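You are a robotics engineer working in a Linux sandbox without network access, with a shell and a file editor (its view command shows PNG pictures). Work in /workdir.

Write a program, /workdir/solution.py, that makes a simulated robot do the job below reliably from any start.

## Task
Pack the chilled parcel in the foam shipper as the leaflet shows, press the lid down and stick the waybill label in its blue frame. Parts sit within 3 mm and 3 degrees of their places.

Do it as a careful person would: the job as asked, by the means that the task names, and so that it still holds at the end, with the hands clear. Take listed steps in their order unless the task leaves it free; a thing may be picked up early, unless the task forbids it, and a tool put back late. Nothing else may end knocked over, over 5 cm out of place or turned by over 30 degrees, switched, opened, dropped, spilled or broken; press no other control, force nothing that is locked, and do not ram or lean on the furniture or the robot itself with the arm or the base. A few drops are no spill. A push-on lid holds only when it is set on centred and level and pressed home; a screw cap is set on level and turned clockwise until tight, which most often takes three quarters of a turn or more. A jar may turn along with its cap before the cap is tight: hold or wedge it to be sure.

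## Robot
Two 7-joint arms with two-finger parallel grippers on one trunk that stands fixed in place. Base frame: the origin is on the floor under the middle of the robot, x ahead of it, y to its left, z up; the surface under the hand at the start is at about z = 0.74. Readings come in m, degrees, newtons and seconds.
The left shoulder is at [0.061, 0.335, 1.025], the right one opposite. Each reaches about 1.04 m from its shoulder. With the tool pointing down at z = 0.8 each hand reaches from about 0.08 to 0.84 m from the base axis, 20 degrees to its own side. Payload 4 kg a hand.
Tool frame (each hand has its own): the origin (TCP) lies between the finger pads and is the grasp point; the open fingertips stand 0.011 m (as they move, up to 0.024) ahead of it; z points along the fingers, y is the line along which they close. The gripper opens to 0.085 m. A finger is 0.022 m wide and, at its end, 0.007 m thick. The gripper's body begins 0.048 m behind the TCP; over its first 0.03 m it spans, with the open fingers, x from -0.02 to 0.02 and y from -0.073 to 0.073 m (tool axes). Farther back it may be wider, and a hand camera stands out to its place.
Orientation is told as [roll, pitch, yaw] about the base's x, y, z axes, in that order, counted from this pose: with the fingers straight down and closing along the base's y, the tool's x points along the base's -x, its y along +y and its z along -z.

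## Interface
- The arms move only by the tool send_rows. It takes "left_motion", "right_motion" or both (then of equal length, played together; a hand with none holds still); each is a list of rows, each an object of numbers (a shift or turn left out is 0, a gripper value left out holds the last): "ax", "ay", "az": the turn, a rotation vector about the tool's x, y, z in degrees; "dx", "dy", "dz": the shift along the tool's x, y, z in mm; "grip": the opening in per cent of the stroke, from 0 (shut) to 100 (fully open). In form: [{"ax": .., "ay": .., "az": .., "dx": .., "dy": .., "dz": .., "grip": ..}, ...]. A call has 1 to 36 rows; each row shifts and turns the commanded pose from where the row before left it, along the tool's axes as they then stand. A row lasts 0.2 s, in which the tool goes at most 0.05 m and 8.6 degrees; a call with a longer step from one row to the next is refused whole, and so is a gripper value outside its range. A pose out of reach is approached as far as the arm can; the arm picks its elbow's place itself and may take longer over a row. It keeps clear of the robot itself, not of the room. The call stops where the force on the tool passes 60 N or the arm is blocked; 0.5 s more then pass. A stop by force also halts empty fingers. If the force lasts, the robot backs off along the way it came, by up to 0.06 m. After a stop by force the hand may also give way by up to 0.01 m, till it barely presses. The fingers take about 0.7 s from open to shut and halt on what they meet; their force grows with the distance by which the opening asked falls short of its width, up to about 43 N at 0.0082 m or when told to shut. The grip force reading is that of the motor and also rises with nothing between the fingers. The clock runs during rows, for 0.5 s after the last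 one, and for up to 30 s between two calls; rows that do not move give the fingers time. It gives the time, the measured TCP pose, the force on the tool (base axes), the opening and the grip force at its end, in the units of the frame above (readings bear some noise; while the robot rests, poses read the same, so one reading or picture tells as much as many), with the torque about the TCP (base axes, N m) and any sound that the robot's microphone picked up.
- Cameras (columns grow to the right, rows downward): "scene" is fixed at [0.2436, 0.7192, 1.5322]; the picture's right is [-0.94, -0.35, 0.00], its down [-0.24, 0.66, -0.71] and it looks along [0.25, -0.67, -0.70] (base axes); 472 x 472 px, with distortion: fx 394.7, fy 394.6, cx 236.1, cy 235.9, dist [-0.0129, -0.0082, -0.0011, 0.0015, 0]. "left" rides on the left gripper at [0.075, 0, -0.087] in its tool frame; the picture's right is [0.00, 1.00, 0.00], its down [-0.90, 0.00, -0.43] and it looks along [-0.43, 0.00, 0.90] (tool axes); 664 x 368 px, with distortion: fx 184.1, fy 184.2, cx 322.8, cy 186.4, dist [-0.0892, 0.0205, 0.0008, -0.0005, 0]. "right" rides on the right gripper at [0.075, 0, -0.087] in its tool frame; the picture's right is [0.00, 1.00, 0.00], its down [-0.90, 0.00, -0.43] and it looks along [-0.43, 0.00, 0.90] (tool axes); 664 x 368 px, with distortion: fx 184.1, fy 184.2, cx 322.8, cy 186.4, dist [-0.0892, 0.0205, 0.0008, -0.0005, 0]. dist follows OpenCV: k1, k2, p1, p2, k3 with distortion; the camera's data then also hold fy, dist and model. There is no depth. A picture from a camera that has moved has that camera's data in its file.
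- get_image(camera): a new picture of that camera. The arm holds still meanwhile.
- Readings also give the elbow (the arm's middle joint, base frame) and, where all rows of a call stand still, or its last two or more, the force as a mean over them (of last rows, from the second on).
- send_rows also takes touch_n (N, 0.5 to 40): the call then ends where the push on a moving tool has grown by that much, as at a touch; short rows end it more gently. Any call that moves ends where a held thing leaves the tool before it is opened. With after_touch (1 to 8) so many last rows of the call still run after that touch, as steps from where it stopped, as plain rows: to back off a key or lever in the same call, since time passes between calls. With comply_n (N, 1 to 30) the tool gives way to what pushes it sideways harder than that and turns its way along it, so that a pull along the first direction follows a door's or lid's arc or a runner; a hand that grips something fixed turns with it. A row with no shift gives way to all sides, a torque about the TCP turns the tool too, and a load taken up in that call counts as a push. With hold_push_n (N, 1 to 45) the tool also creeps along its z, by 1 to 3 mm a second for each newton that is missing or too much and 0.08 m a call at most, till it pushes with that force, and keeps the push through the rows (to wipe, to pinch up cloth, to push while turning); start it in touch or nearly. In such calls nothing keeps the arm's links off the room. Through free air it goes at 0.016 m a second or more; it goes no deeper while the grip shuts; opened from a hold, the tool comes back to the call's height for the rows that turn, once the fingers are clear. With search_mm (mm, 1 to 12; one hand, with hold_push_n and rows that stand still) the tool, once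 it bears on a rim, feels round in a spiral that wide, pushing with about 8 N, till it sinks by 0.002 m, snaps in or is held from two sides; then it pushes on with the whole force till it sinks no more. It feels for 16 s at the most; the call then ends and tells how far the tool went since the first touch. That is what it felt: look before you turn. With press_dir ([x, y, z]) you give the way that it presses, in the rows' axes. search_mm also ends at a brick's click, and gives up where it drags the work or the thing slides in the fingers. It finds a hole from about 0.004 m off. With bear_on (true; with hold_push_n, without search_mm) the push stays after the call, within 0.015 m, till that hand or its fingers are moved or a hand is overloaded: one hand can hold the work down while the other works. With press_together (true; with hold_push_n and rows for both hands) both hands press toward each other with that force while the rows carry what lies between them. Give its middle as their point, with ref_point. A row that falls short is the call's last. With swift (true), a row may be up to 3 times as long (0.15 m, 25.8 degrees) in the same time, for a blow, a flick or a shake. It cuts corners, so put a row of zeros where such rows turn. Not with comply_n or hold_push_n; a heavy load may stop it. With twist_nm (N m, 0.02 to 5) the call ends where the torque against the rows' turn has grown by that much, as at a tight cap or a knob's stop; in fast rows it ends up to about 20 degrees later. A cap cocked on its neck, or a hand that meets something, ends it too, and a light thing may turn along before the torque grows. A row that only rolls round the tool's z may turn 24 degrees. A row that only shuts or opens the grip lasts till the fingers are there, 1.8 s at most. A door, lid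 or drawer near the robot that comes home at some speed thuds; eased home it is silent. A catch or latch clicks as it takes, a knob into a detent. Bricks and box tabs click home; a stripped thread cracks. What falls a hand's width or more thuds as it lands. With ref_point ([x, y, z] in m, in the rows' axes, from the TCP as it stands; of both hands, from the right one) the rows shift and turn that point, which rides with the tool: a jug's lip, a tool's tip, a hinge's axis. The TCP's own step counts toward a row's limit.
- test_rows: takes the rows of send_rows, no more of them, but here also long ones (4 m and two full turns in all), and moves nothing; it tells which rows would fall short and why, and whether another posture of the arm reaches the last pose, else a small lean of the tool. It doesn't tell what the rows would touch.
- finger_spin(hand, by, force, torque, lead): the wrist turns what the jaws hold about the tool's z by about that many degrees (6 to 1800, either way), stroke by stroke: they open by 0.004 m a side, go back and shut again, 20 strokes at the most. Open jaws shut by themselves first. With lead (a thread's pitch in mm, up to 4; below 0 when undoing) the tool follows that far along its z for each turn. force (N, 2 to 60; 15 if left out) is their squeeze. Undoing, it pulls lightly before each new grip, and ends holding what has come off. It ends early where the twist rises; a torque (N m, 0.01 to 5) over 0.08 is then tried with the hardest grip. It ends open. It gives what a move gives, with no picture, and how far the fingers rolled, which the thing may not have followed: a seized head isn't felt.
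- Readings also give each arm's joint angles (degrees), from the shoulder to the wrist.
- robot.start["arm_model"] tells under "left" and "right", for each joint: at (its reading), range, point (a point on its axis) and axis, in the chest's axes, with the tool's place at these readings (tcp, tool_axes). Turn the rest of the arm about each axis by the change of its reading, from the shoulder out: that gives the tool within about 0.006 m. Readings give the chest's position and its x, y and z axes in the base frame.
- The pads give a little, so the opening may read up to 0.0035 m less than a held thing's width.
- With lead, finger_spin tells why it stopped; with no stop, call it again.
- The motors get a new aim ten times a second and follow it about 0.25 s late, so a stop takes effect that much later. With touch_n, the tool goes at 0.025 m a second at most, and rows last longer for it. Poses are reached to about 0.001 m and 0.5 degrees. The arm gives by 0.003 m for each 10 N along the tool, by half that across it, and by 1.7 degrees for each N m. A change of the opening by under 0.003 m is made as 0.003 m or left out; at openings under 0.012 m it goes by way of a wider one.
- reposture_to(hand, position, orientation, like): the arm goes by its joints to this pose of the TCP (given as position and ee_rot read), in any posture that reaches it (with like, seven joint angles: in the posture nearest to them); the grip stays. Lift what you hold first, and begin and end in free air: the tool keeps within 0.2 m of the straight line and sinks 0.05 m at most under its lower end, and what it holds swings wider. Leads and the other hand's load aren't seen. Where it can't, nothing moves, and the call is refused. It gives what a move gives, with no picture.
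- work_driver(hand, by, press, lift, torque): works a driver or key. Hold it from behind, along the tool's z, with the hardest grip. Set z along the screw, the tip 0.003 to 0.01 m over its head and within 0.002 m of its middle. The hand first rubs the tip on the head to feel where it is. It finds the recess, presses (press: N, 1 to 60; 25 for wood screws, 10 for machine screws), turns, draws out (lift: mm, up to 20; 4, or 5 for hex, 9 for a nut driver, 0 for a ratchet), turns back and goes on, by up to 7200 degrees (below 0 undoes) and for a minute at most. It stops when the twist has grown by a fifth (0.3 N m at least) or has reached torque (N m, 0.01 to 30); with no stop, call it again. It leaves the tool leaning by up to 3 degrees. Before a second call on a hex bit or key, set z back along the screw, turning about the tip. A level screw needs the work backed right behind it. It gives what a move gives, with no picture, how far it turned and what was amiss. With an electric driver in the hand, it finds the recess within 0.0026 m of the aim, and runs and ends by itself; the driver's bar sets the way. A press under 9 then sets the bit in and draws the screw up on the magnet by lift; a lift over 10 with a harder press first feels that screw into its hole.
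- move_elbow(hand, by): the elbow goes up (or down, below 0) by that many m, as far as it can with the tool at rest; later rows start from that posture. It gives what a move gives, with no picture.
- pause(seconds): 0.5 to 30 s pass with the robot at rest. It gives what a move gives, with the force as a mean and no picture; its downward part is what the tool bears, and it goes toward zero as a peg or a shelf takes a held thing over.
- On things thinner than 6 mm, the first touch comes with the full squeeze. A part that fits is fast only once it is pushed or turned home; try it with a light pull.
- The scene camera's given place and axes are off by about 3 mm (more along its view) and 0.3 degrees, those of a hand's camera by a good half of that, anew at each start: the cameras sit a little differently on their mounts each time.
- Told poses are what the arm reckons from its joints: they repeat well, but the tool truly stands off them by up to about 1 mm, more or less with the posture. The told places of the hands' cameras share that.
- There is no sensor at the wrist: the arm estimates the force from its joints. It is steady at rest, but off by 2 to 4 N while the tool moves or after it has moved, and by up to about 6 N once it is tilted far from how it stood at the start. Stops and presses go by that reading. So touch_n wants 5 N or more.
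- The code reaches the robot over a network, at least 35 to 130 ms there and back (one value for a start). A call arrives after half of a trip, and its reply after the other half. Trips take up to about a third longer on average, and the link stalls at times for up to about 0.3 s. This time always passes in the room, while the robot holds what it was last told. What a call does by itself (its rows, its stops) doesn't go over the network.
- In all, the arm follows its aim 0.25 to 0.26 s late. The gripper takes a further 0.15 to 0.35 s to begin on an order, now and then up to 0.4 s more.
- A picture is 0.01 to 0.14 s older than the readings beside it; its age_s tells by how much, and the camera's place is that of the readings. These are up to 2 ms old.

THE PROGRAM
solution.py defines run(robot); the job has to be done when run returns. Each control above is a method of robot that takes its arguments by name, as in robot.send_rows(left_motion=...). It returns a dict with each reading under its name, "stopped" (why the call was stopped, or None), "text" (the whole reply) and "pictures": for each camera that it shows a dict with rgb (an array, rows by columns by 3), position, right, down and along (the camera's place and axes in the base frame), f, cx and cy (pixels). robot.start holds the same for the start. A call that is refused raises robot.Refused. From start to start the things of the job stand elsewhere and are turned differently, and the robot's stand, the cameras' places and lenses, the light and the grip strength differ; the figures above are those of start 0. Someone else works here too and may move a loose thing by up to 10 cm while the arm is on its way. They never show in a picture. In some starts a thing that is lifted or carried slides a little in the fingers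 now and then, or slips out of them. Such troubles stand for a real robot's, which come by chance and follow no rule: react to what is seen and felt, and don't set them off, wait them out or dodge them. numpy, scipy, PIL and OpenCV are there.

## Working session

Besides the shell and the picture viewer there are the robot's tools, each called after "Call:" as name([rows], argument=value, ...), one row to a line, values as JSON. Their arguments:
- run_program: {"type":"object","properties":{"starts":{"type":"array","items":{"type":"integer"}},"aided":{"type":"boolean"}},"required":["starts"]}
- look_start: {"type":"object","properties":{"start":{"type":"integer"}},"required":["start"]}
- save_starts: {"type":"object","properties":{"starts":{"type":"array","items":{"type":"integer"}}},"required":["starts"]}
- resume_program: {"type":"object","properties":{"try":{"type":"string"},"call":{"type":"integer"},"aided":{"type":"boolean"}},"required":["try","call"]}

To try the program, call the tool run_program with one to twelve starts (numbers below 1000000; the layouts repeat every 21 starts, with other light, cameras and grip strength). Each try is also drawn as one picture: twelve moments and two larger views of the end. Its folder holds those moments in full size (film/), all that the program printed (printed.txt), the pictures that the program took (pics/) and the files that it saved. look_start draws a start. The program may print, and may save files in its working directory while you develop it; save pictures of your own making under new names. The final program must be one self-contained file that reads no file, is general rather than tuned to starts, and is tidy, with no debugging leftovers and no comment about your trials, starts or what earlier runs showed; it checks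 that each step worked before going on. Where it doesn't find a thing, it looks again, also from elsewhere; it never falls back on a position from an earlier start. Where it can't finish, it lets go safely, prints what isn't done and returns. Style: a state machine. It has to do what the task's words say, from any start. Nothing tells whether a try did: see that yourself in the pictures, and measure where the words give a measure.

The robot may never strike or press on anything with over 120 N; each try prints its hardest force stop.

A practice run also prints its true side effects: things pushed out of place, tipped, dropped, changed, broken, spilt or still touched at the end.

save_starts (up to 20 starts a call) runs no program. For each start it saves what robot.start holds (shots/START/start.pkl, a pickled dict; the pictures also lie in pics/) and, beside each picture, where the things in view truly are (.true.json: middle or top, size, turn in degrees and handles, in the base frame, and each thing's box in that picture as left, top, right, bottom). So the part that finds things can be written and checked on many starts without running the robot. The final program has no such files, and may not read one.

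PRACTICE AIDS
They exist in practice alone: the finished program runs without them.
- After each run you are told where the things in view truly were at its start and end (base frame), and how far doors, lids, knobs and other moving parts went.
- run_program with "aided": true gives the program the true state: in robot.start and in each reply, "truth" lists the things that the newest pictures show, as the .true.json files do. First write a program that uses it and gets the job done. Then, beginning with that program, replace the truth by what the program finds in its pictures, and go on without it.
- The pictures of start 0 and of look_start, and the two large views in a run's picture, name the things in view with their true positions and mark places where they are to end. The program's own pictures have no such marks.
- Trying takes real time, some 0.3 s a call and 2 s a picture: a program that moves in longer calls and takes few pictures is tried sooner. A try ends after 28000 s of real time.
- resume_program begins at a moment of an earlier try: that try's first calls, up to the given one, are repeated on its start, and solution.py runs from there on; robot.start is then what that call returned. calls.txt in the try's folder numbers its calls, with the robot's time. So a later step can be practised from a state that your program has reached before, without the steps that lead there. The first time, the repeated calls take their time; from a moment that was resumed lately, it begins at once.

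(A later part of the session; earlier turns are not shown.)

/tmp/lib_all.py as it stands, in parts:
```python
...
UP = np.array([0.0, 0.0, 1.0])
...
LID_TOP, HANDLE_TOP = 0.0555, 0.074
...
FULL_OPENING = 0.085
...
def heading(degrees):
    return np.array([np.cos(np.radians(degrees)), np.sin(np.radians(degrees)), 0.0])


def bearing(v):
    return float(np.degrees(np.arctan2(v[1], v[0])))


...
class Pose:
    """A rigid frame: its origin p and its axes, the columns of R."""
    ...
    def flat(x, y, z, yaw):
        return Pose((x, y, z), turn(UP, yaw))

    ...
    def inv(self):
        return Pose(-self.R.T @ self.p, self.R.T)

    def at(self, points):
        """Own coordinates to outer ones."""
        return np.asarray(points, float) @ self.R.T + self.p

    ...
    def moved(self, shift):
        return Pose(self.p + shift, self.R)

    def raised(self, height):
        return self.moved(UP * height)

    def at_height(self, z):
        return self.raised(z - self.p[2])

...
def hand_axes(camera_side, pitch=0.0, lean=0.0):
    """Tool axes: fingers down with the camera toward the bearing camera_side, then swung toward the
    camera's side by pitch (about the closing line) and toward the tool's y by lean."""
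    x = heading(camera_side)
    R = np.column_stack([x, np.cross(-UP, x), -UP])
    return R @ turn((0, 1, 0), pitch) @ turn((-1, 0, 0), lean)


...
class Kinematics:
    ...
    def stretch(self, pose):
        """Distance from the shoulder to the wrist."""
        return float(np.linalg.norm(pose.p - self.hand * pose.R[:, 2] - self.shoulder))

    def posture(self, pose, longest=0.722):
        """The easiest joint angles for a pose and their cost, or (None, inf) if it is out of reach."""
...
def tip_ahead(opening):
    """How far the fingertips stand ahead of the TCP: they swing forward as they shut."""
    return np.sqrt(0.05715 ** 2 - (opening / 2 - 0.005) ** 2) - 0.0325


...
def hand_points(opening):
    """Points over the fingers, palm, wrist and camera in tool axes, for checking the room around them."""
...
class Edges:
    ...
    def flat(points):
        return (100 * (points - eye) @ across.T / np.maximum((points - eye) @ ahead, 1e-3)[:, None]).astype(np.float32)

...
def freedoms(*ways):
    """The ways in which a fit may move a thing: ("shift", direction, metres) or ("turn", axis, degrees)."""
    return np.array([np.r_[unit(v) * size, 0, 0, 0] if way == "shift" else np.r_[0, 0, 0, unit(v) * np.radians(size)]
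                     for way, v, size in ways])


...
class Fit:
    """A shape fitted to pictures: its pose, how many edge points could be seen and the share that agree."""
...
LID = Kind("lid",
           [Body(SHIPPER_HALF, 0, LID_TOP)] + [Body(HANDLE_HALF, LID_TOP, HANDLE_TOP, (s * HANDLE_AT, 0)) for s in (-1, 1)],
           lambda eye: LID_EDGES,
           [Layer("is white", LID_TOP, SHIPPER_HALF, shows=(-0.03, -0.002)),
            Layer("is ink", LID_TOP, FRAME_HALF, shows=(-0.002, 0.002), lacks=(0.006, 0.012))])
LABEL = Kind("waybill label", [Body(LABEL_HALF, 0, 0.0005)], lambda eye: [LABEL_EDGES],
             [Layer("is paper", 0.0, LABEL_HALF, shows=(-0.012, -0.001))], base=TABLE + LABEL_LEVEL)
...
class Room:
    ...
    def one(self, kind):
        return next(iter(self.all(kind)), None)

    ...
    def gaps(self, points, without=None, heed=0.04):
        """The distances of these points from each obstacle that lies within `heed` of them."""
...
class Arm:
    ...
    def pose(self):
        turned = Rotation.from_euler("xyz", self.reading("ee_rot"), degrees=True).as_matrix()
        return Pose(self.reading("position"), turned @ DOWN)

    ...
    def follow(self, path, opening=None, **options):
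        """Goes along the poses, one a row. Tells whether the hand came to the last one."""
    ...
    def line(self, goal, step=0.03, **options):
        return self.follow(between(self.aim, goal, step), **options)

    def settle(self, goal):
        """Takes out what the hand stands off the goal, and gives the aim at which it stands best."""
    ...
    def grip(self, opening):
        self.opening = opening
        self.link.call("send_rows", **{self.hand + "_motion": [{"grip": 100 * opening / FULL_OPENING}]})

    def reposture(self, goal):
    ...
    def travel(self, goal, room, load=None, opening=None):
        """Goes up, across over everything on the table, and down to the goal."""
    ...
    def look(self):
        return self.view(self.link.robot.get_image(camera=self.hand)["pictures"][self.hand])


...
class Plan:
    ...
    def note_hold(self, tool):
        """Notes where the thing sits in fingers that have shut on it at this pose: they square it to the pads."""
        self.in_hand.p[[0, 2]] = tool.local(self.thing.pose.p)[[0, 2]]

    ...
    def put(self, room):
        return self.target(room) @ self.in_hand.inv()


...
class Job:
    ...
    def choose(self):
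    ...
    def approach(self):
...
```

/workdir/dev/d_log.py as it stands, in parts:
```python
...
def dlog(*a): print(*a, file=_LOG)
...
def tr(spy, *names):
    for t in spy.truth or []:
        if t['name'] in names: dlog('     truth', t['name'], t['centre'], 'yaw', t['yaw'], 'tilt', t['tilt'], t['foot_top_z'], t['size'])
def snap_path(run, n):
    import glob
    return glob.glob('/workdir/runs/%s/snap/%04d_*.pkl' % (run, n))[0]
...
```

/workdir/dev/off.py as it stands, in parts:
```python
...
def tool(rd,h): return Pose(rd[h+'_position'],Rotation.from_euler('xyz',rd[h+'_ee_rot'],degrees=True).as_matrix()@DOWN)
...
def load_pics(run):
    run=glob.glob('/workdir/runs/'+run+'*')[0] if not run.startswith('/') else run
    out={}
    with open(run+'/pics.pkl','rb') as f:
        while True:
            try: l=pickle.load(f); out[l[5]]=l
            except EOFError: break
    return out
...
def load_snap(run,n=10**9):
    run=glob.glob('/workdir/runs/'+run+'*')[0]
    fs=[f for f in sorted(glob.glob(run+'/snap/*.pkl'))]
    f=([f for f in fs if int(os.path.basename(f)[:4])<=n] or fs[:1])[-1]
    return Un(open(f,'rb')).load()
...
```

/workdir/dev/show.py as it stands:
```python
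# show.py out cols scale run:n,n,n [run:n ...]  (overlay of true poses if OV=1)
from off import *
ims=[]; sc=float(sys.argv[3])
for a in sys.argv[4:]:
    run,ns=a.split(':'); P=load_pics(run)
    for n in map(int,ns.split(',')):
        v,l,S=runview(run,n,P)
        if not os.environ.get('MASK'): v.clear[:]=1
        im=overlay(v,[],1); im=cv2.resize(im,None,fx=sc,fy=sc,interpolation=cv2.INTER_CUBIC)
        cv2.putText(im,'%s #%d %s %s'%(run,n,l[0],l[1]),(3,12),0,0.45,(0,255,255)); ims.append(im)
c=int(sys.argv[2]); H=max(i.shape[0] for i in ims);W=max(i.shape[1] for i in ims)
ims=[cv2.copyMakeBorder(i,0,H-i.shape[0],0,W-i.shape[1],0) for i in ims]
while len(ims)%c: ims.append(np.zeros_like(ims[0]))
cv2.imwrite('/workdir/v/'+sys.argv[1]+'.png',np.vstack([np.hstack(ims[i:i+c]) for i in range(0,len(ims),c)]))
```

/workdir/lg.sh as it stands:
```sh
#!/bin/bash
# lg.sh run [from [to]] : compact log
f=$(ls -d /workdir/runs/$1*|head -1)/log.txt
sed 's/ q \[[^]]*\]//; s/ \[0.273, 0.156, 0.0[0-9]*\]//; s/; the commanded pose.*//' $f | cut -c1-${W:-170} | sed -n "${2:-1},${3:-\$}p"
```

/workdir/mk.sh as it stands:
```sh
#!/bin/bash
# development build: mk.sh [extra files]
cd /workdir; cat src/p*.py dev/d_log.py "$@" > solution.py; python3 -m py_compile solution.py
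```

View /workdir/v/a.png

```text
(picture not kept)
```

```bash
cd /workdir && cat > dev/xlib2.py <<'E'
RESUME=(snap_path('009_start3',257),'choose')
FREE6=freedoms(("shift",(1,0,0),0.005),("shift",(0,1,0),0.005),("shift",UP,0.008),("turn",UP,3),("turn",(1,0,0),3),("turn",(0,1,0),3))
def seat(job,spy,off=(0,0,0),dz=0.001):
    job.choose(); plan=job.plan; arm=plan.arm; room=job.room
    job.approach(); lid=plan.thing
    pick=plan.pick(); arm.line(pick.raised(0.02)); arm.line(pick,0.01); arm.settle(pick); arm.grip(0); arm.follow([arm.aim]*2); plan.note_hold(arm.pose)
    arm.line(pick.raised(0.05),0.006)
    target=plan.target(room); put=(target@Pose.flat(off[0]/1000,off[1]/1000,0.039,off[2]))@plan.in_hand.inv()
    entry=put.raised(0.006); arm.travel(put.raised(0.02),room,plan)
    arm.line(entry,0.005); put=put.moved(arm.settle(entry).p-entry.p)
    arm.line(put.raised(dz),0.003); arm.look(); tr(spy,'foam lid','foam shipper')
    arm.grip(FULL_OPENING); arm.follow([arm.aim]*2)
    arm.line(Pose(target.p-0.03*pick.R[:,0],hand_axes(bearing(arm.aim.R[:,0]))).at_height(0.95))
    f=Fit(LID.shape,target,[arm.look()],FREE6,reaches=(8,4,2,2)); tr(spy,'foam lid','foam shipper')
    lid.pose=Pose.flat(*f.pose.p[:2],target.p[2],f.pose.yaw); lid.place=plan.place
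def level_axes(az,pitch,flip):
    z=heading(az)*np.cos(np.radians(pitch))-UP*np.sin(np.radians(pitch)); x=heading(az+90*flip)
    return np.column_stack([x,np.cross(z,x),z])
E
cat > dev/x6.py <<'E'
def HOOK(job,spy):
    seat(job,spy,(2,0,0)); room=job.room
    obs,arm=job.arms; label=room.one(LABEL); dlog('label',label.pose.p,label.pose.yaw)
    def see(tag):
        dlog(tag); obs.look(); tr(spy,'waybill label','label feeder')
    obs.travel(Pose((0.60,-0.10,0.95),hand_axes(130,-30)),room); see('before')
    axes=level_axes(45,10,-1); tip=np.array([-0.048,-0.028,0]); tool=label.pose@Pose(tip-tip_ahead(0)*axes[:,2],axes)
    for flip in (1,-1):
        a=level_axes(45,10,flip); t=label.pose@Pose(tip-tip_ahead(0)*a[:,2],a); dlog(flip,arm.kinematics.posture(t),room.gaps(t.at(hand_points(0.025)),label).min())
    back=tool.moved(-0.05*heading(45))
    arm.grip(0.025); arm.reposture(back.raised(0.1)); arm.line(back); arm.look(); see('back')
    arm.line(tool,0.008); arm.settle(tool); arm.look(); see('at')
    arm.grip(0); see('shut')
    arm.line(tool.raised(0.01),0.003); see('up10'); arm.look()
    arm.line(tool.raised(0.03),0.005); see('up30')
    arm.line(tool.raised(0.07),0.01); see('up70'); arm.look(); job.link.robot.get_image(camera='scene')
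E
./mk.sh dev/xlib2.py dev/x6.py
```

```text
(no output)
```

Call:
resume_program(try="009_start3", call=257, aided=true)

```text
start 3: the program ran to its end; ended at 506 s after 39 calls; force stops 0; side effects: cold label is still touched; picture: runs/015_start3/film.png
truly, at the start (base frame, m): foam shipper middle [0.484, 0.077, 0.771], turned 4.0 degrees; long divider middle [0.763, 0.03, 0.767], turned -90.0 degrees; short divider middle [0.725, 0.03, 0.767], turned -90.0 degrees; short divider middle [0.687, 0.03, 0.767], turned -90.0 degrees; chilli sauce bottle middle [0.618, -0.098, 0.779], turned -72.0 degrees; honey bottle middle [0.698, -0.354, 0.779], turned -131.0 degrees; chilli sauce bottle middle [0.566, -0.194, 0.779], turned -36.0 degrees; chilli sauce bottle middle [0.453, -0.356, 0.779], turned 163.0 degrees; honey bottle middle [0.716, -0.128, 0.779], turned 111.0 degrees; chilli sauce bottle middle [0.425, -0.178, 0.779], turned 45.0 degrees; ice brick middle [0.335, 0.349, 0.774], turned 142.0 degrees; ice brick middle [0.623, 0.437, 0.774], turned -33.0 degrees; ice brick middle [0.378, 0.236, 0.774], turned 121.0 degrees; ice brick middle [0.857, 0.391, 0.774], turned -126.0 degrees; foam lid middle [0.588, 0.27, 0.777], turned -2.0 degrees; waybill label middle [0.718, -0.24, 0.815], turned -90.0 degrees
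truly, at the end (base frame, m): foam shipper middle [0.484, 0.077, 0.771], turned 4.0 degrees; foam lid middle [0.484, 0.077, 0.831], turned 4.0 degrees; waybill label middle [0.71, -0.248, 0.853], turned -87.0 degrees; label feeder middle [0.736, -0.24, 0.777], turned -90.0 degrees; roll cover middle [0.66, -0.495, 0.785], turned -90.0 degrees; print head middle [0.555, -0.5, 0.765], turned -90.0 degrees; platen roller middle [0.495, -0.52, 0.755], turned -90.0 degrees; leaflet middle [0.886, 0.094, 0.873], turned -88.0 degrees
```

```bash
cd /workdir && ls runs | tail -2; ./lg.sh 015 8 | sed 's/| true-bel.*//'
```

```text
014_start3
015_start3
  #263 t461.2 send_ l n1 [0.6867, 0.2664, 0.8193] F [1.0, -0.4, 3.3] w 0.0521 26.1 
  #264 t462.4 send_ l n3 [0.6871, 0.2666, 0.8209] F [0.2, 0.2, 6.1] w 0.0414 27.9 
  #265 t464.8 send_ l n9 [0.6867, 0.2662, 0.8644] F [0.1, 1.3, -2.2] w 0.0414 28.1 
  #266 t467.3 send_ l n9 [0.5845, 0.0843, 0.9336] F [1.3, 1.7, 0.0] w 0.0414 27.6 
  #267 t468.7 send_ l n4 [0.5848, 0.084, 0.9197] F [0.9, -1.0, 1.1] w 0.0414 28.2 
  #268 t469.7 send_ l n2 [0.5852, 0.0836, 0.9197] F [2.0, -1.3, 0.2] w 0.0414 28.1 
  #269 t470.9 send_ l n3 [0.5856, 0.084, 0.9146] F [1.0, -0.5, 0.6] w 0.0414 27.7 
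  #270 pic left 
     truth foam shipper [0.484, 0.077, 0.771] yaw 4.0 tilt 0 [0.74, 0.803]
     truth foam lid [0.486, 0.077, 0.871] yaw 4.0 tilt 1 [0.832, 0.911]
  #271 t472.6 send_ l n1 [0.5858, 0.0839, 0.9146] F [1.2, -0.4, 1.0] w 0.0847 0.0 
  #272 t473.8 send_ l n3 [0.5858, 0.0839, 0.9145] F [1.1, -0.4, 1.0] w 0.0847 0.1 
  #273 t475.6 send_ l n6 [0.4512, 0.0795, 0.9509] F [2.6, -0.7, -0.3] w 0.0847 0.1 
  #274 pic left 
     fit[seat] share 0.98 n271 shift [-0.2, 0.5, -1.1] turn 0.4
     truth foam shipper [0.484, 0.077, 0.771] yaw 4.0 tilt 0 [0.74, 0.803]
     truth foam lid [0.484, 0.077, 0.831] yaw 4.0 tilt 0 [0.794, 0.868]
label [ 0.71721068 -0.24067105  0.8155    ] -0.11055095302544332
  #275 t480.5 send_ l n21 [0.5993, -0.1008, 0.9492] F [-0.4, -0.8, 0.2] w 0.0847 0.0 
before
  #276 pic left 
     truth waybill label [0.718, -0.24, 0.815] yaw -90.0 tilt 0 [0.815, 0.816] [0.092, 0.13, 0.0]
1 (array([-30.27614327,  67.73275901,  -8.11773316, 108.15620433,
        72.81680373, -71.54642002,  88.12344694]), 0.44812587559340367) -0.014784146379023727
-1 (array([-30.27614327,  67.73275901,  -8.11773316, 108.15620433,
        72.83017422, -71.54206607, -91.88074256]), 0.4768669227112968) -0.03075881024079219
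  #277 t482.2 send_ r n1 [0.4202, -0.4497, 1.0196] F [4.3, 1.5, 2.3] w 0.0251 0.1 
  #278 t494.1 repos r n0 [0.6168, -0.3204, 0.9195] F [3.8, 1.1, 0.8] w 0.0251 0.0 
  #279 t495.7 send_ r n5 [0.6165, -0.3204, 0.8196] F [5.0, 0.0, 0.3] w 0.0251 0.0 
  #280 pic right 
back
  #281 pic left 
     truth waybill label [0.718, -0.24, 0.815] yaw -90.0 tilt 0 [0.815, 0.816] [0.092, 0.13, 0.0]
  #282 t498.1 send_ r n8 [0.6516, -0.2857, 0.8198] F [3.8, 2.6, -0.2] w 0.0251 0.0 
  #283 t499.1 send_ r n2 [0.6525, -0.2856, 0.8199] F [3.5, 2.7, 0.4] w 0.0251 0.1 
  #284 pic right 
at
  #285 pic left 
     truth waybill label [0.718, -0.24, 0.815] yaw -90.0 tilt 0 [0.815, 0.816] [0.092, 0.13, 0.0]
  #286 t500.6 send_ r n1 [0.6531, -0.2854, 0.8236] F [3.0, 4.0, 4.4] w 0.0004 27.6 
shut
  #287 pic left 
     truth waybill label [0.718, -0.24, 0.819] yaw -90.0 tilt 0 [0.815, 0.823] [0.092, 0.13, 0.0]
  #288 t502.3 send_ r n5 [0.6534, -0.285, 0.8295] F [6.2, 5.0, -2.3] w 0.0004 27.4 
up10
  #289 pic left 
     truth waybill label [0.718, -0.24, 0.822] yaw -90.0 tilt 6 [0.815, 0.829] [0.092, 0.13, 0.0]
  #290 pic right 
  #291 t504.3 send_ r n6 [0.6515, -0.2855, 0.8497] F [4.3, 2.2, -1.6] w 0.0004 27.4 
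up30
  #292 pic left 
     truth waybill label [0.715, -0.241, 0.832] yaw -89.0 tilt 17 [0.815, 0.85] [0.092, 0.13, 0.0]
  #293 t505.9 send_ r n5 [0.6515, -0.2858, 0.889] F [4.2, 2.2, -2.4] w 0.0004 27.1 
up70
  #294 pic left 
     truth waybill label [0.71, -0.249, 0.853] yaw -87.0 tilt 36 [0.815, 0.891] [0.092, 0.13, 0.0]
  #295 pic right 
  #296 pic scene 
== end t505.9
```

```bash
cd /workdir/dev && python3 show.py a 2 1 015:276,280,285,287,292,294,295,296
```

```text
(no output)
```

View /workdir/v/a.png

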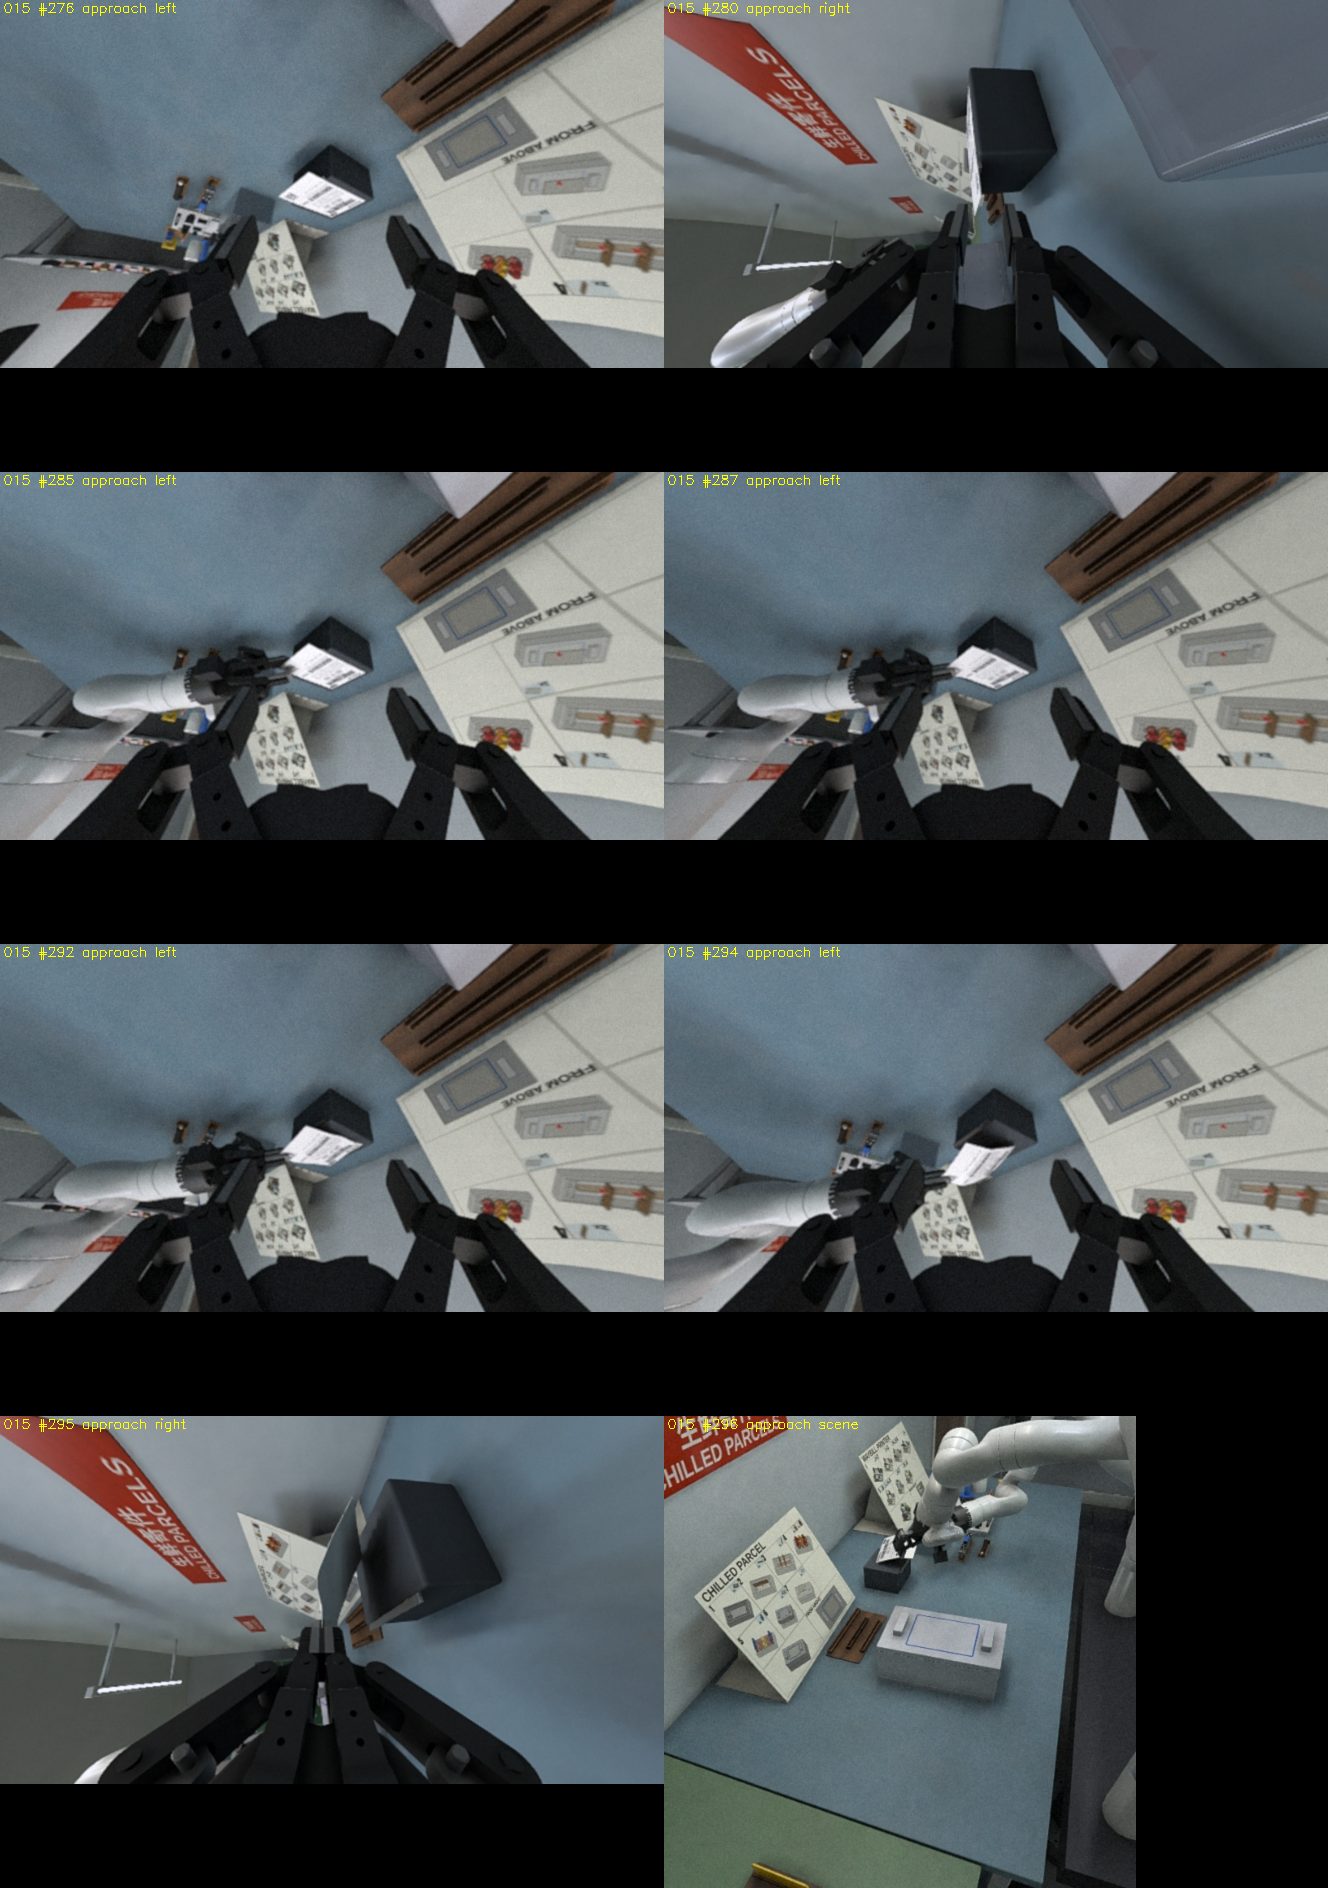

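```bash
cd /workdir/dev && cat > crop.py <<'E'
# crop.py out cols scale run:n:x0,y0,x1,y1[:rot] ...
from off import *
ims=[]; sc=float(sys.argv[3]); C={}
for a in sys.argv[4:]:
    p=a.split(':'); P=C.setdefault(p[0],None) or load_pics(p[0]); C[p[0]]=P; l=P[int(p[1])]
    x0,y0,x1,y1=map(int,p[2].split(','))
    im=np.asarray(l[2]['rgb'])[y0:y1,x0:x1,::-1].astype(np.float32)
    im=(255*(im/255)**float(os.environ.get('G',0.7))).astype(np.uint8)
    im=cv2.resize(im,None,fx=sc,fy=sc,interpolation=cv2.INTER_CUBIC)
    if len(p)>3: im=np.ascontiguousarray(np.rot90(im,int(p[3])))
    cv2.putText(im,'%s #%s'%(p[0],p[1]),(3,12),0,0.45,(0,255,255)); ims.append(im)
c=int(sys.argv[2]); H=max(i.shape[0] for i in ims);W=max(i.shape[1] for i in ims)
ims=[cv2.copyMakeBorder(i,0,H-i.shape[0],0,W-i.shape[1],0) for i in ims]
while len(ims)%c: ims.append(np.zeros_like(ims[0]))
cv2.imwrite('/workdir/v/'+sys.argv[1]+'.png',np.vstack([np.hstack(ims[i:i+c]) for i in range(0,len(ims),c)]))
E
python3 crop.py a 2 2.6 015:280:250,30,470,260:3 015:284:250,20,500,260:3 015:290:250,20,500,260:3 015:295:270,40,520,260:3; python3 - <<'E'
from off import *
P=load_pics('015')
for n in (280,295,296):
    for t in P[n][4]:
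        if t['name'] not in('foam lid','foam shipper'): print(n,t['name'],t['centre'],t['size'],t['yaw'],t['foot_top_z'])
E
```

```text
280 long divider [0.483, 0.077, 0.777] [0.179, 0.003, 0.044] 4.0 [0.755, 0.799]
280 short divider [0.513, 0.079, 0.777] [0.118, 0.003, 0.044] -86.0 [0.755, 0.799]
280 short divider [0.453, 0.075, 0.777] [0.118, 0.003, 0.044] -86.0 [0.755, 0.799]
280 chilli sauce bottle [0.426, 0.043, 0.794] [0.052, 0.052, 0.078] -68.0 [0.755, 0.833]
280 honey bottle [0.482, 0.108, 0.794] [0.052, 0.052, 0.078] -40.0 [0.755, 0.833]
280 chilli sauce bottle [0.546, 0.051, 0.794] [0.052, 0.052, 0.078] -31.0 [0.755, 0.833]
280 chilli sauce bottle [0.543, 0.112, 0.794] [0.052, 0.052, 0.078] 168.0 [0.755, 0.833]
280 honey bottle [0.487, 0.047, 0.794] [0.052, 0.052, 0.078] -163.0 [0.755, 0.833]
280 chilli sauce bottle [0.423, 0.103, 0.794] [0.052, 0.052, 0.078] 108.0 [0.755, 0.833]
280 ice brick [0.373, 0.102, 0.789] [0.019, 0.055, 0.068] -176.0 [0.755, 0.823]
280 ice brick [0.594, 0.054, 0.789] [0.019, 0.055, 0.068] -176.0 [0.755, 0.823]
280 ice brick [0.378, 0.04, 0.789] [0.019, 0.055, 0.068] 4.0 [0.755, 0.823]
280 ice brick [0.589, 0.115, 0.789] [0.019, 0.055, 0.068] -176.0 [0.755, 0.823]
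280 waybill label [0.718, -0.24, 0.815] [0.092, 0.13, 0.0] -90.0 [0.815, 0.816]
295 long divider [0.483, 0.077, 0.777] [0.179, 0.003, 0.044] 4.0 [0.755, 0.799]
295 short divider [0.513, 0.079, 0.777] [0.118, 0.003, 0.044] -86.0 [0.755, 0.799]
295 short divider [0.453, 0.075, 0.777] [0.118, 0.003, 0.044] -86.0 [0.755, 0.799]
295 chilli sauce bottle [0.426, 0.043, 0.794] [0.052, 0.052, 0.078] -68.0 [0.755, 0.833]
295 honey bottle [0.482, 0.108, 0.794] [0.052, 0.052, 0.078] -40.0 [0.755, 0.833]
295 chilli sauce bottle [0.546, 0.051, 0.794] [0.052, 0.052, 0.078] -31.0 [0.755, 0.833]
295 chilli sauce bottle [0.543, 0.112, 0.794] [0.052, 0.052, 0.078] 168.0 [0.755, 0.833]
295 honey bottle [0.487, 0.047, 0.794] [0.052, 0.052, 0.078] -163.0 [0.755, 0.833]
295 chilli sauce bottle [0.423, 0.103, 0.794] [0.052, 0.052, 0.078] 108.0 [0.755, 0.833]
295 ice brick [0.373, 0.102, 0.789] [0.019, 0.055, 0.068] -176.0 [0.755, 0.823]
295 ice brick [0.594, 0.054, 0.789] [0.019, 0.055, 0.068] -176.0 [0.755, 0.823]
295 ice brick [0.378, 0.04, 0.789] [0.019, 0.055, 0.068] 4.0 [0.755, 0.823]
295 ice brick [0.589, 0.115, 0.789] [0.019, 0.055, 0.068] -176.0 [0.755, 0.823]
295 waybill label [0.71, -0.249, 0.853] [0.092, 0.13, 0.0] -87.0 [0.815, 0.891]
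296 waybill label [0.71, -0.248, 0.853] [0.092, 0.13, 0.0] -87.0 [0.815, 0.891]
296 label feeder [0.736, -0.24, 0.777] [0.12, 0.118, 0.075] -90.0 [0.74, 0.815]
296 roll cover [0.66, -0.495, 0.785] [0.148, 0.096, 0.09] -90.0 [0.74, 0.83]
296 print head [0.555, -0.5, 0.765] [0.142, 0.02, 0.042] -90.0 [0.744, 0.786]
296 platen roller [0.495, -0.52, 0.755] [0.102, 0.016, 0.016] -90.0 [0.746, 0.764]
296 leaflet [0.886, 0.094, 0.873] [0.42, 0.193, 0.265] -88.0 [0.74, 1.005]
```

View /workdir/v/a.png

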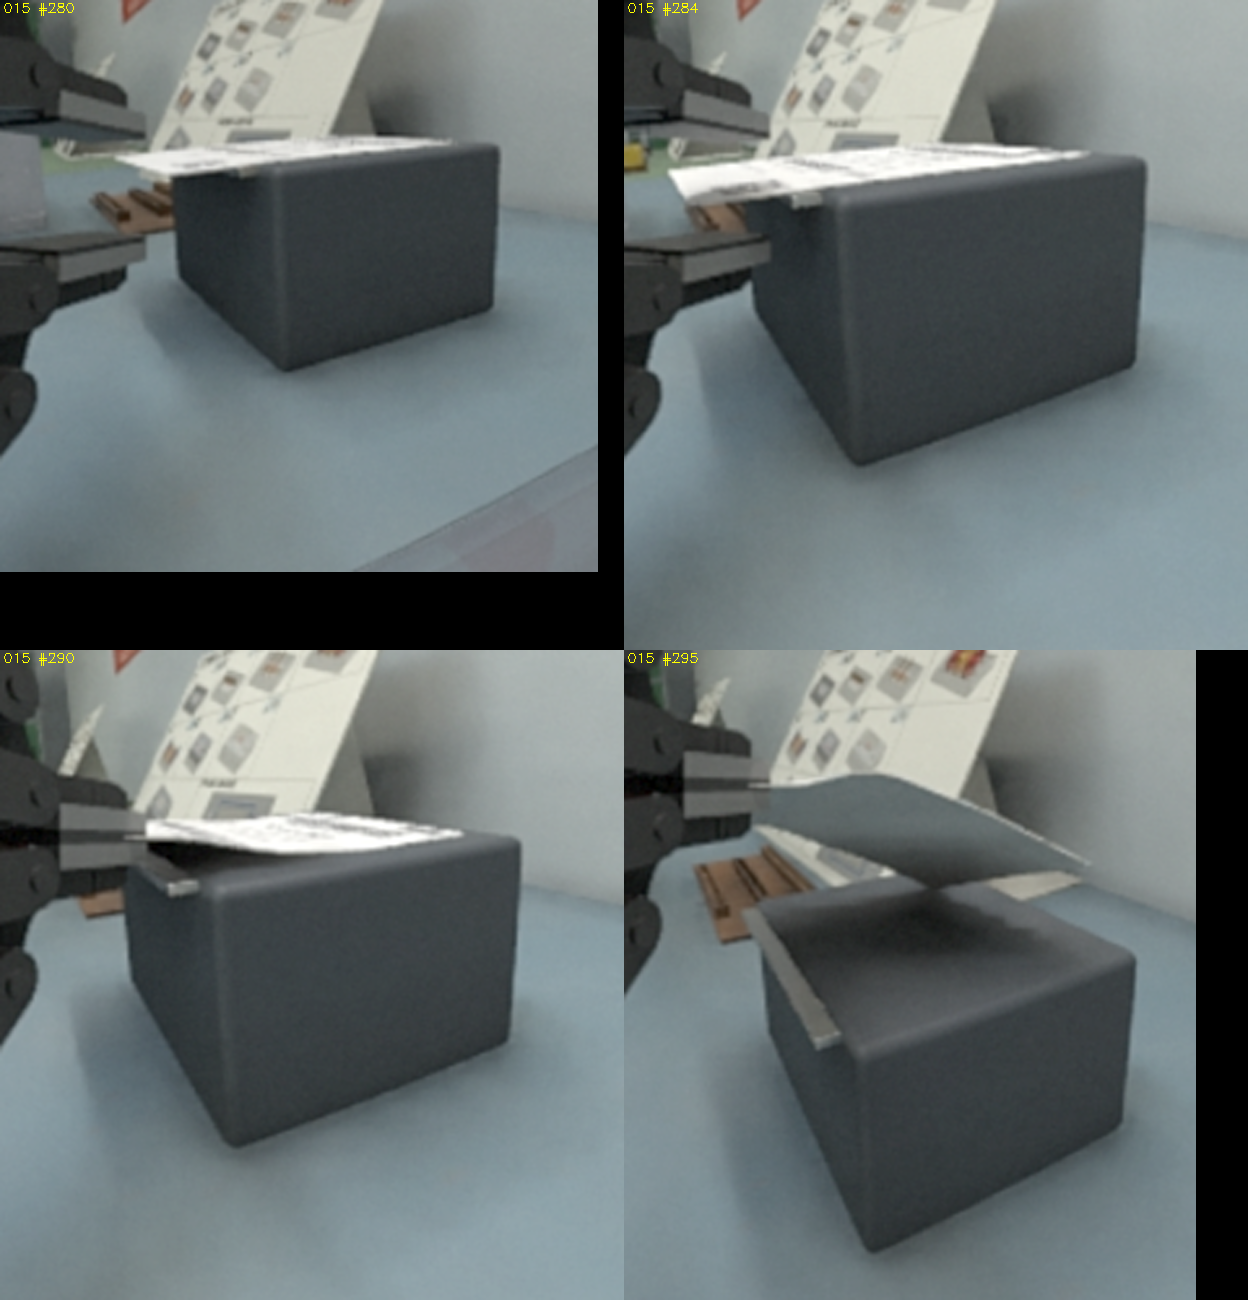

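```bash
cd /workdir && cat >> dev/xlib2.py <<'E'
def pinch(job,spy,arm,pitch=10,flip=1):
    room=job.room; label=room.one(LABEL)
    axes=level_axes(0,pitch,flip); tip=np.array([-0.047,0,0]); tool=label.pose@Pose(tip-tip_ahead(0)*axes[:,2],axes)
    back=tool.moved(-0.03*label.pose.R[:,0])
    arm.grip(0.025); arm.reposture(back.raised(0.1)); arm.line(back); arm.line(tool,0.008); arm.settle(tool); arm.grip(0)
    return tool
def holder(frame,a,b,h,pitch,flip=1):
    axes=level_axes(0,pitch,flip); return frame@Pose(np.array([a,b,h])-tip_ahead(0)*axes[:,2],axes)
E
cat > dev/x7.py <<'E'
def HOOK(job,spy):
    seat(job,spy,(0,2.5,0)); room=job.room
    obs,arm=job.arms; lid=room.one(LID); top=lid.pose.raised(LID_TOP)
    def see(tag,own=False):
        dlog(tag); obs.look(); tr(spy,'waybill label')
        if own: arm.look()
    obs.travel(Pose((0.49,0.21,0.93),hand_axes(94,-35)),room)
    tool=pinch(job,spy,arm); arm.look()
    arm.line(tool.raised(0.03),0.005); arm.line(tool.raised(0.18),0.015); arm.look(); tr(spy,'waybill label')
    arm.line(holder(top,-0.047,0,0.15,10),0.02); arm.follow([arm.aim]*5); see('pitch 10',1)
    arm.line(holder(top,-0.047,0,0.15,-5),0.02); arm.follow([arm.aim]*5); see('pitch -5',1)
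    arm.line(holder(top,-0.047,0,0.15,25),0.02); arm.follow([arm.aim]*5); see('pitch 25',1)
    for h in (0.11,0.095,0.085,0.075,0.06):
        arm.line(holder(top,-0.03,0,h,25),0.004); arm.follow([arm.aim]*2); see('h %s'%h,1)
    arm.line(holder(top,-0.045,0,0.06,25),0.004); see('back 15',1)
    arm.line(holder(top,-0.065,0,0.06,25),0.004); see('back 35',1)
    arm.line(holder(top,-0.065,0.015,0.06,25),0.004); see('side 15',1)
    arm.line(holder(top,-0.03,0,0.10,25),0.004); see('up',1)
    arm.line(holder(top,-0.03,0,0.15,25),0.004); see('up',1)
E
./mk.sh dev/xlib2.py dev/x7.py
```

```text
(no output)
```

Call:
resume_program(try="009_start3", call=257, aided=true)

```text
start 3: the program ran to its end; ended at 481 s after 19 calls; force stops 0; side effects: none; picture: runs/016_start3/film.png
truly, at the start (base frame, m): foam shipper middle [0.484, 0.077, 0.771], turned 4.0 degrees; long divider middle [0.763, 0.03, 0.767], turned -90.0 degrees; short divider middle [0.725, 0.03, 0.767], turned -90.0 degrees; short divider middle [0.687, 0.03, 0.767], turned -90.0 degrees; chilli sauce bottle middle [0.618, -0.098, 0.779], turned -72.0 degrees; honey bottle middle [0.698, -0.354, 0.779], turned -131.0 degrees; chilli sauce bottle middle [0.566, -0.194, 0.779], turned -36.0 degrees; chilli sauce bottle middle [0.453, -0.356, 0.779], turned 163.0 degrees; honey bottle middle [0.716, -0.128, 0.779], turned 111.0 degrees; chilli sauce bottle middle [0.425, -0.178, 0.779], turned 45.0 degrees; ice brick middle [0.335, 0.349, 0.774], turned 142.0 degrees; ice brick middle [0.623, 0.437, 0.774], turned -33.0 degrees; ice brick middle [0.378, 0.236, 0.774], turned 121.0 degrees; ice brick middle [0.857, 0.391, 0.774], turned -126.0 degrees; foam lid middle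 [0.588, 0.27, 0.777], turned -2.0 degrees; waybill label middle [0.718, -0.24, 0.815], turned -90.0 degrees
truly, at the end (base frame, m): foam shipper middle [0.484, 0.077, 0.771], turned 4.0 degrees; foam lid middle [0.484, 0.077, 0.831], turned 4.0 degrees; waybill label middle [0.718, -0.24, 0.815], turned -90.0 degrees; platen roller middle [0.495, -0.52, 0.755], turned -90.0 degrees; print head middle [0.555, -0.5, 0.765], turned -90.0 degrees; roll cover middle [0.66, -0.495, 0.785], turned -90.0 degrees; leaflet middle [0.886, 0.094, 0.873], turned -88.0 degrees; printer body middle [0.605, -0.723, 0.775], turned -90.0 degrees
Traceback (most recent call last):
  File "solution.py", line 1364, in run
    if HOOK: HOOK(job, spy)
             ~~~~^^^^^^^^^^
  File "solution.py", line 1413, in HOOK
    tool=pinch(job,spy,arm); arm.look()
  File "solution.py", line 1402, in pinch
    arm.grip(0.025); arm.reposture(back.raised(0.1)); arm.line(back); arm.line(tool,0.008); arm.settle(tool); arm.grip(0)
                     ~~~~~~~~~~~~~^^^^^^^^^^^^^^^^^^
  File "solution.py", line 800, in reposture
    raise Setback(f"the {self.hand} arm can't reach there")
<run_path>.Setback: the right arm can't reach there
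```

```bash
cd /workdir && ./lg.sh 016 14 | sed 's/| true-bel.*//; s/truth waybill label/L/' | grep -v " n[36] \|pic right"
```

```text
  #270 pic left 
     truth foam shipper [0.484, 0.077, 0.771] yaw 4.0 tilt 0 [0.74, 0.803]
     truth foam lid [0.483, 0.079, 0.872] yaw 4.0 tilt 1 [0.832, 0.912]
  #271 t472.6 send_ l n1 [0.583, 0.0857, 0.9164] F [1.1, -0.3, 1.0] w 0.0847 0.0 
  #274 pic left 
     fit[seat] share 0.95 n270 shift [0.0, 1.2, -1.0] turn 0.4
     truth foam shipper [0.484, 0.077, 0.771] yaw 4.0 tilt 0 [0.74, 0.803]
     truth foam lid [0.484, 0.077, 0.831] yaw 4.0 tilt 0 [0.794, 0.868]
  #275 t479.8 send_ l n17 [0.4906, 0.2103, 0.9296] F [1.5, -1.4, -0.1] w 0.0847 0.0 
  #276 t481.4 send_ r n1 [0.4202, -0.4497, 1.0197] F [3.9, 1.4, 2.0] w 0.0251 0.0 
Traceback (most recent call last):
  File "solution.py", line 1364, in run
    if HOOK: HOOK(job, spy)
             ~~~~^^^^^^^^^^
  File "solution.py", line 1413, in HOOK
    tool=pinch(job,spy,arm); arm.look()
  File "solution.py", line 1402, in pinch
    arm.grip(0.025); arm.reposture(back.raised(0.1)); arm.line(back); arm.line(tool,0.008); arm.settle(tool); arm.grip(0)
                     ~~~~~~~~~~~~~^^^^^^^^^^^^^^^^^^
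  File "solution.py", line 800, in reposture
    raise Setback(f"the {self.hand} arm can't reach there")
<run_path>.Setback: the right arm can't reach there

== end t481.4
```

```bash
cd /workdir && python3 - <<'E'
s=open('dev/xlib2.py').read()
s=s.replace("arm.reposture(back.raised(0.1)); arm.line(back)","arm.reposture(holder(label.pose,-0.07,0,0.06,40,flip)); arm.line(back)").replace("pitch=10,flip=1","pitch=15,flip=1")
open('dev/xlib2.py','w').write(s)
s=open('dev/x7.py').read()
s=s.replace("arm.line(tool.raised(0.03),0.005); arm.line(tool.raised(0.18),0.015);","arm.line(tool.raised(0.03),0.005); arm.line(holder(room.one(LABEL).pose,-0.03,0,0.17,30),0.015);")
s=s.replace("""    arm.line(holder(top,-0.047,0,0.15,10),0.02); arm.follow([arm.aim]*5); see('pitch 10',1)
    arm.line(holder(top,-0.047,0,0.15,-5),0.02); arm.follow([arm.aim]*5); see('pitch -5',1)
    arm.line(holder(top,-0.047,0,0.15,25),0.02); arm.follow([arm.aim]*5); see('pitch 25',1)
""","""    arm.line(holder(top,-0.03,0,0.15,30),0.02); arm.follow([arm.aim]*5); see('pitch 30',1)
    arm.line(holder(top,-0.03,0,0.15,15),0.02); arm.follow([arm.aim]*5); see('pitch 15',1)
    arm.line(holder(top,-0.03,0,0.15,25),0.02); arm.follow([arm.aim]*5); see('pitch 25',1)
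""")
open('dev/x7.py','w').write(s)
E
./mk.sh dev/xlib2.py dev/x7.py; cd dev; python3 - <<'E'
from off import *
S=load_snap('009_start3'); arm=[a for a in S['arms'] if a.hand=='right'][0]; print(arm.kinematics.limits, arm.kinematics.hand, arm.kinematics.shoulder)
exec(open('xlib2.py').read().split('FREE6',1)[1].split('\n',1)[1])
L=S['room'].one(LABEL).pose; top=Pose.flat(0.484,0.077,0.8495,4)
for nm,p in [('pre',holder(L,-0.07,0,0.06,40)),('back',holder(L,-0.077,0,0,15)),('at',holder(L,-0.047,0,0,15)),('up',holder(L,-0.03,0,0.17,30)),('t30',holder(top,-0.03,0,0.15,30)),('t15',holder(top,-0.03,0,0.15,15)),('low',holder(top,-0.065,0,0.06,25))]:
    print(nm,round(arm.kinematics.stretch(p),3),arm.kinematics.posture(p))
E
```

```text
[[-175.  175.]
 [-126.  126.]
 [-175.  175.]
 [   2.  145.]
 [-175.  175.]
 [-117.  117.]
 [-175.  175.]] 0.3095003575927022 [ 0.0601 -0.33    1.0248]
pre 0.349 (array([ 15.1885,  32.1676,  -0.    , 125.5401, -24.6925, -28.9544, 101.9652]), 0.37704387284099156)
back 0.299 (array([ 12.7778,  66.4416,  -7.9573, 134.7802, -17.5044, -97.1794,  90.855 ]), 0.8262011121321137)
at 0.325 (array([ 10.8502,  64.8622,  -8.1839, 129.9872, -15.8209, -91.026 ,  93.3313]), 0.37395229568810107)
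up 0.372 (array([ 28.8341,  24.6604,  18.2597, 121.2708, -16.5992, -24.171 ,  92.5312]), 0.4415868899636829)
t30 0.423 (array([ 74.6712,  26.7222,  -0.    , 111.4357,  81.6441,  55.6936, -40.3263]), 0.5412071575656114)
t15 0.394 (array([ 60.9486,  38.4107, -25.9939, 117.148 , -79.3541, -85.059 , 120.1717]), 0.9494019597606056)
low 0.386 (array([ 72.798 ,  41.1869, -12.1734, 118.5739,  94.2973,  69.9405, -66.4034]), 0.8512856319430163)
```

Call:
resume_program(try="009_start3", call=257, aided=true)

```text
start 3: the program ran to its end; ended at 543 s after 77 calls; force stops 0; side effects: cold label is still touched; picture: runs/017_start3/film.png
truly, at the start (base frame, m): foam shipper middle [0.484, 0.077, 0.771], turned 4.0 degrees; long divider middle [0.763, 0.03, 0.767], turned -90.0 degrees; short divider middle [0.725, 0.03, 0.767], turned -90.0 degrees; short divider middle [0.687, 0.03, 0.767], turned -90.0 degrees; chilli sauce bottle middle [0.618, -0.098, 0.779], turned -72.0 degrees; honey bottle middle [0.698, -0.354, 0.779], turned -131.0 degrees; chilli sauce bottle middle [0.566, -0.194, 0.779], turned -36.0 degrees; chilli sauce bottle middle [0.453, -0.356, 0.779], turned 163.0 degrees; honey bottle middle [0.716, -0.128, 0.779], turned 111.0 degrees; chilli sauce bottle middle [0.425, -0.178, 0.779], turned 45.0 degrees; ice brick middle [0.335, 0.349, 0.774], turned 142.0 degrees; ice brick middle [0.623, 0.437, 0.774], turned -33.0 degrees; ice brick middle [0.378, 0.236, 0.774], turned 121.0 degrees; ice brick middle [0.857, 0.391, 0.774], turned -126.0 degrees; foam lid middle [0.588, 0.27, 0.777], turned -2.0 degrees; waybill label middle [0.718, -0.24, 0.815], turned -90.0 degrees
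truly, at the end (base frame, m): foam shipper middle [0.484, 0.077, 0.771], turned 4.0 degrees; foam lid middle [0.484, 0.077, 0.831], turned 4.0 degrees; waybill label middle [0.486, 0.077, 0.965], turned -86.0 degrees; leaflet middle [0.886, 0.094, 0.873], turned -88.0 degrees
```

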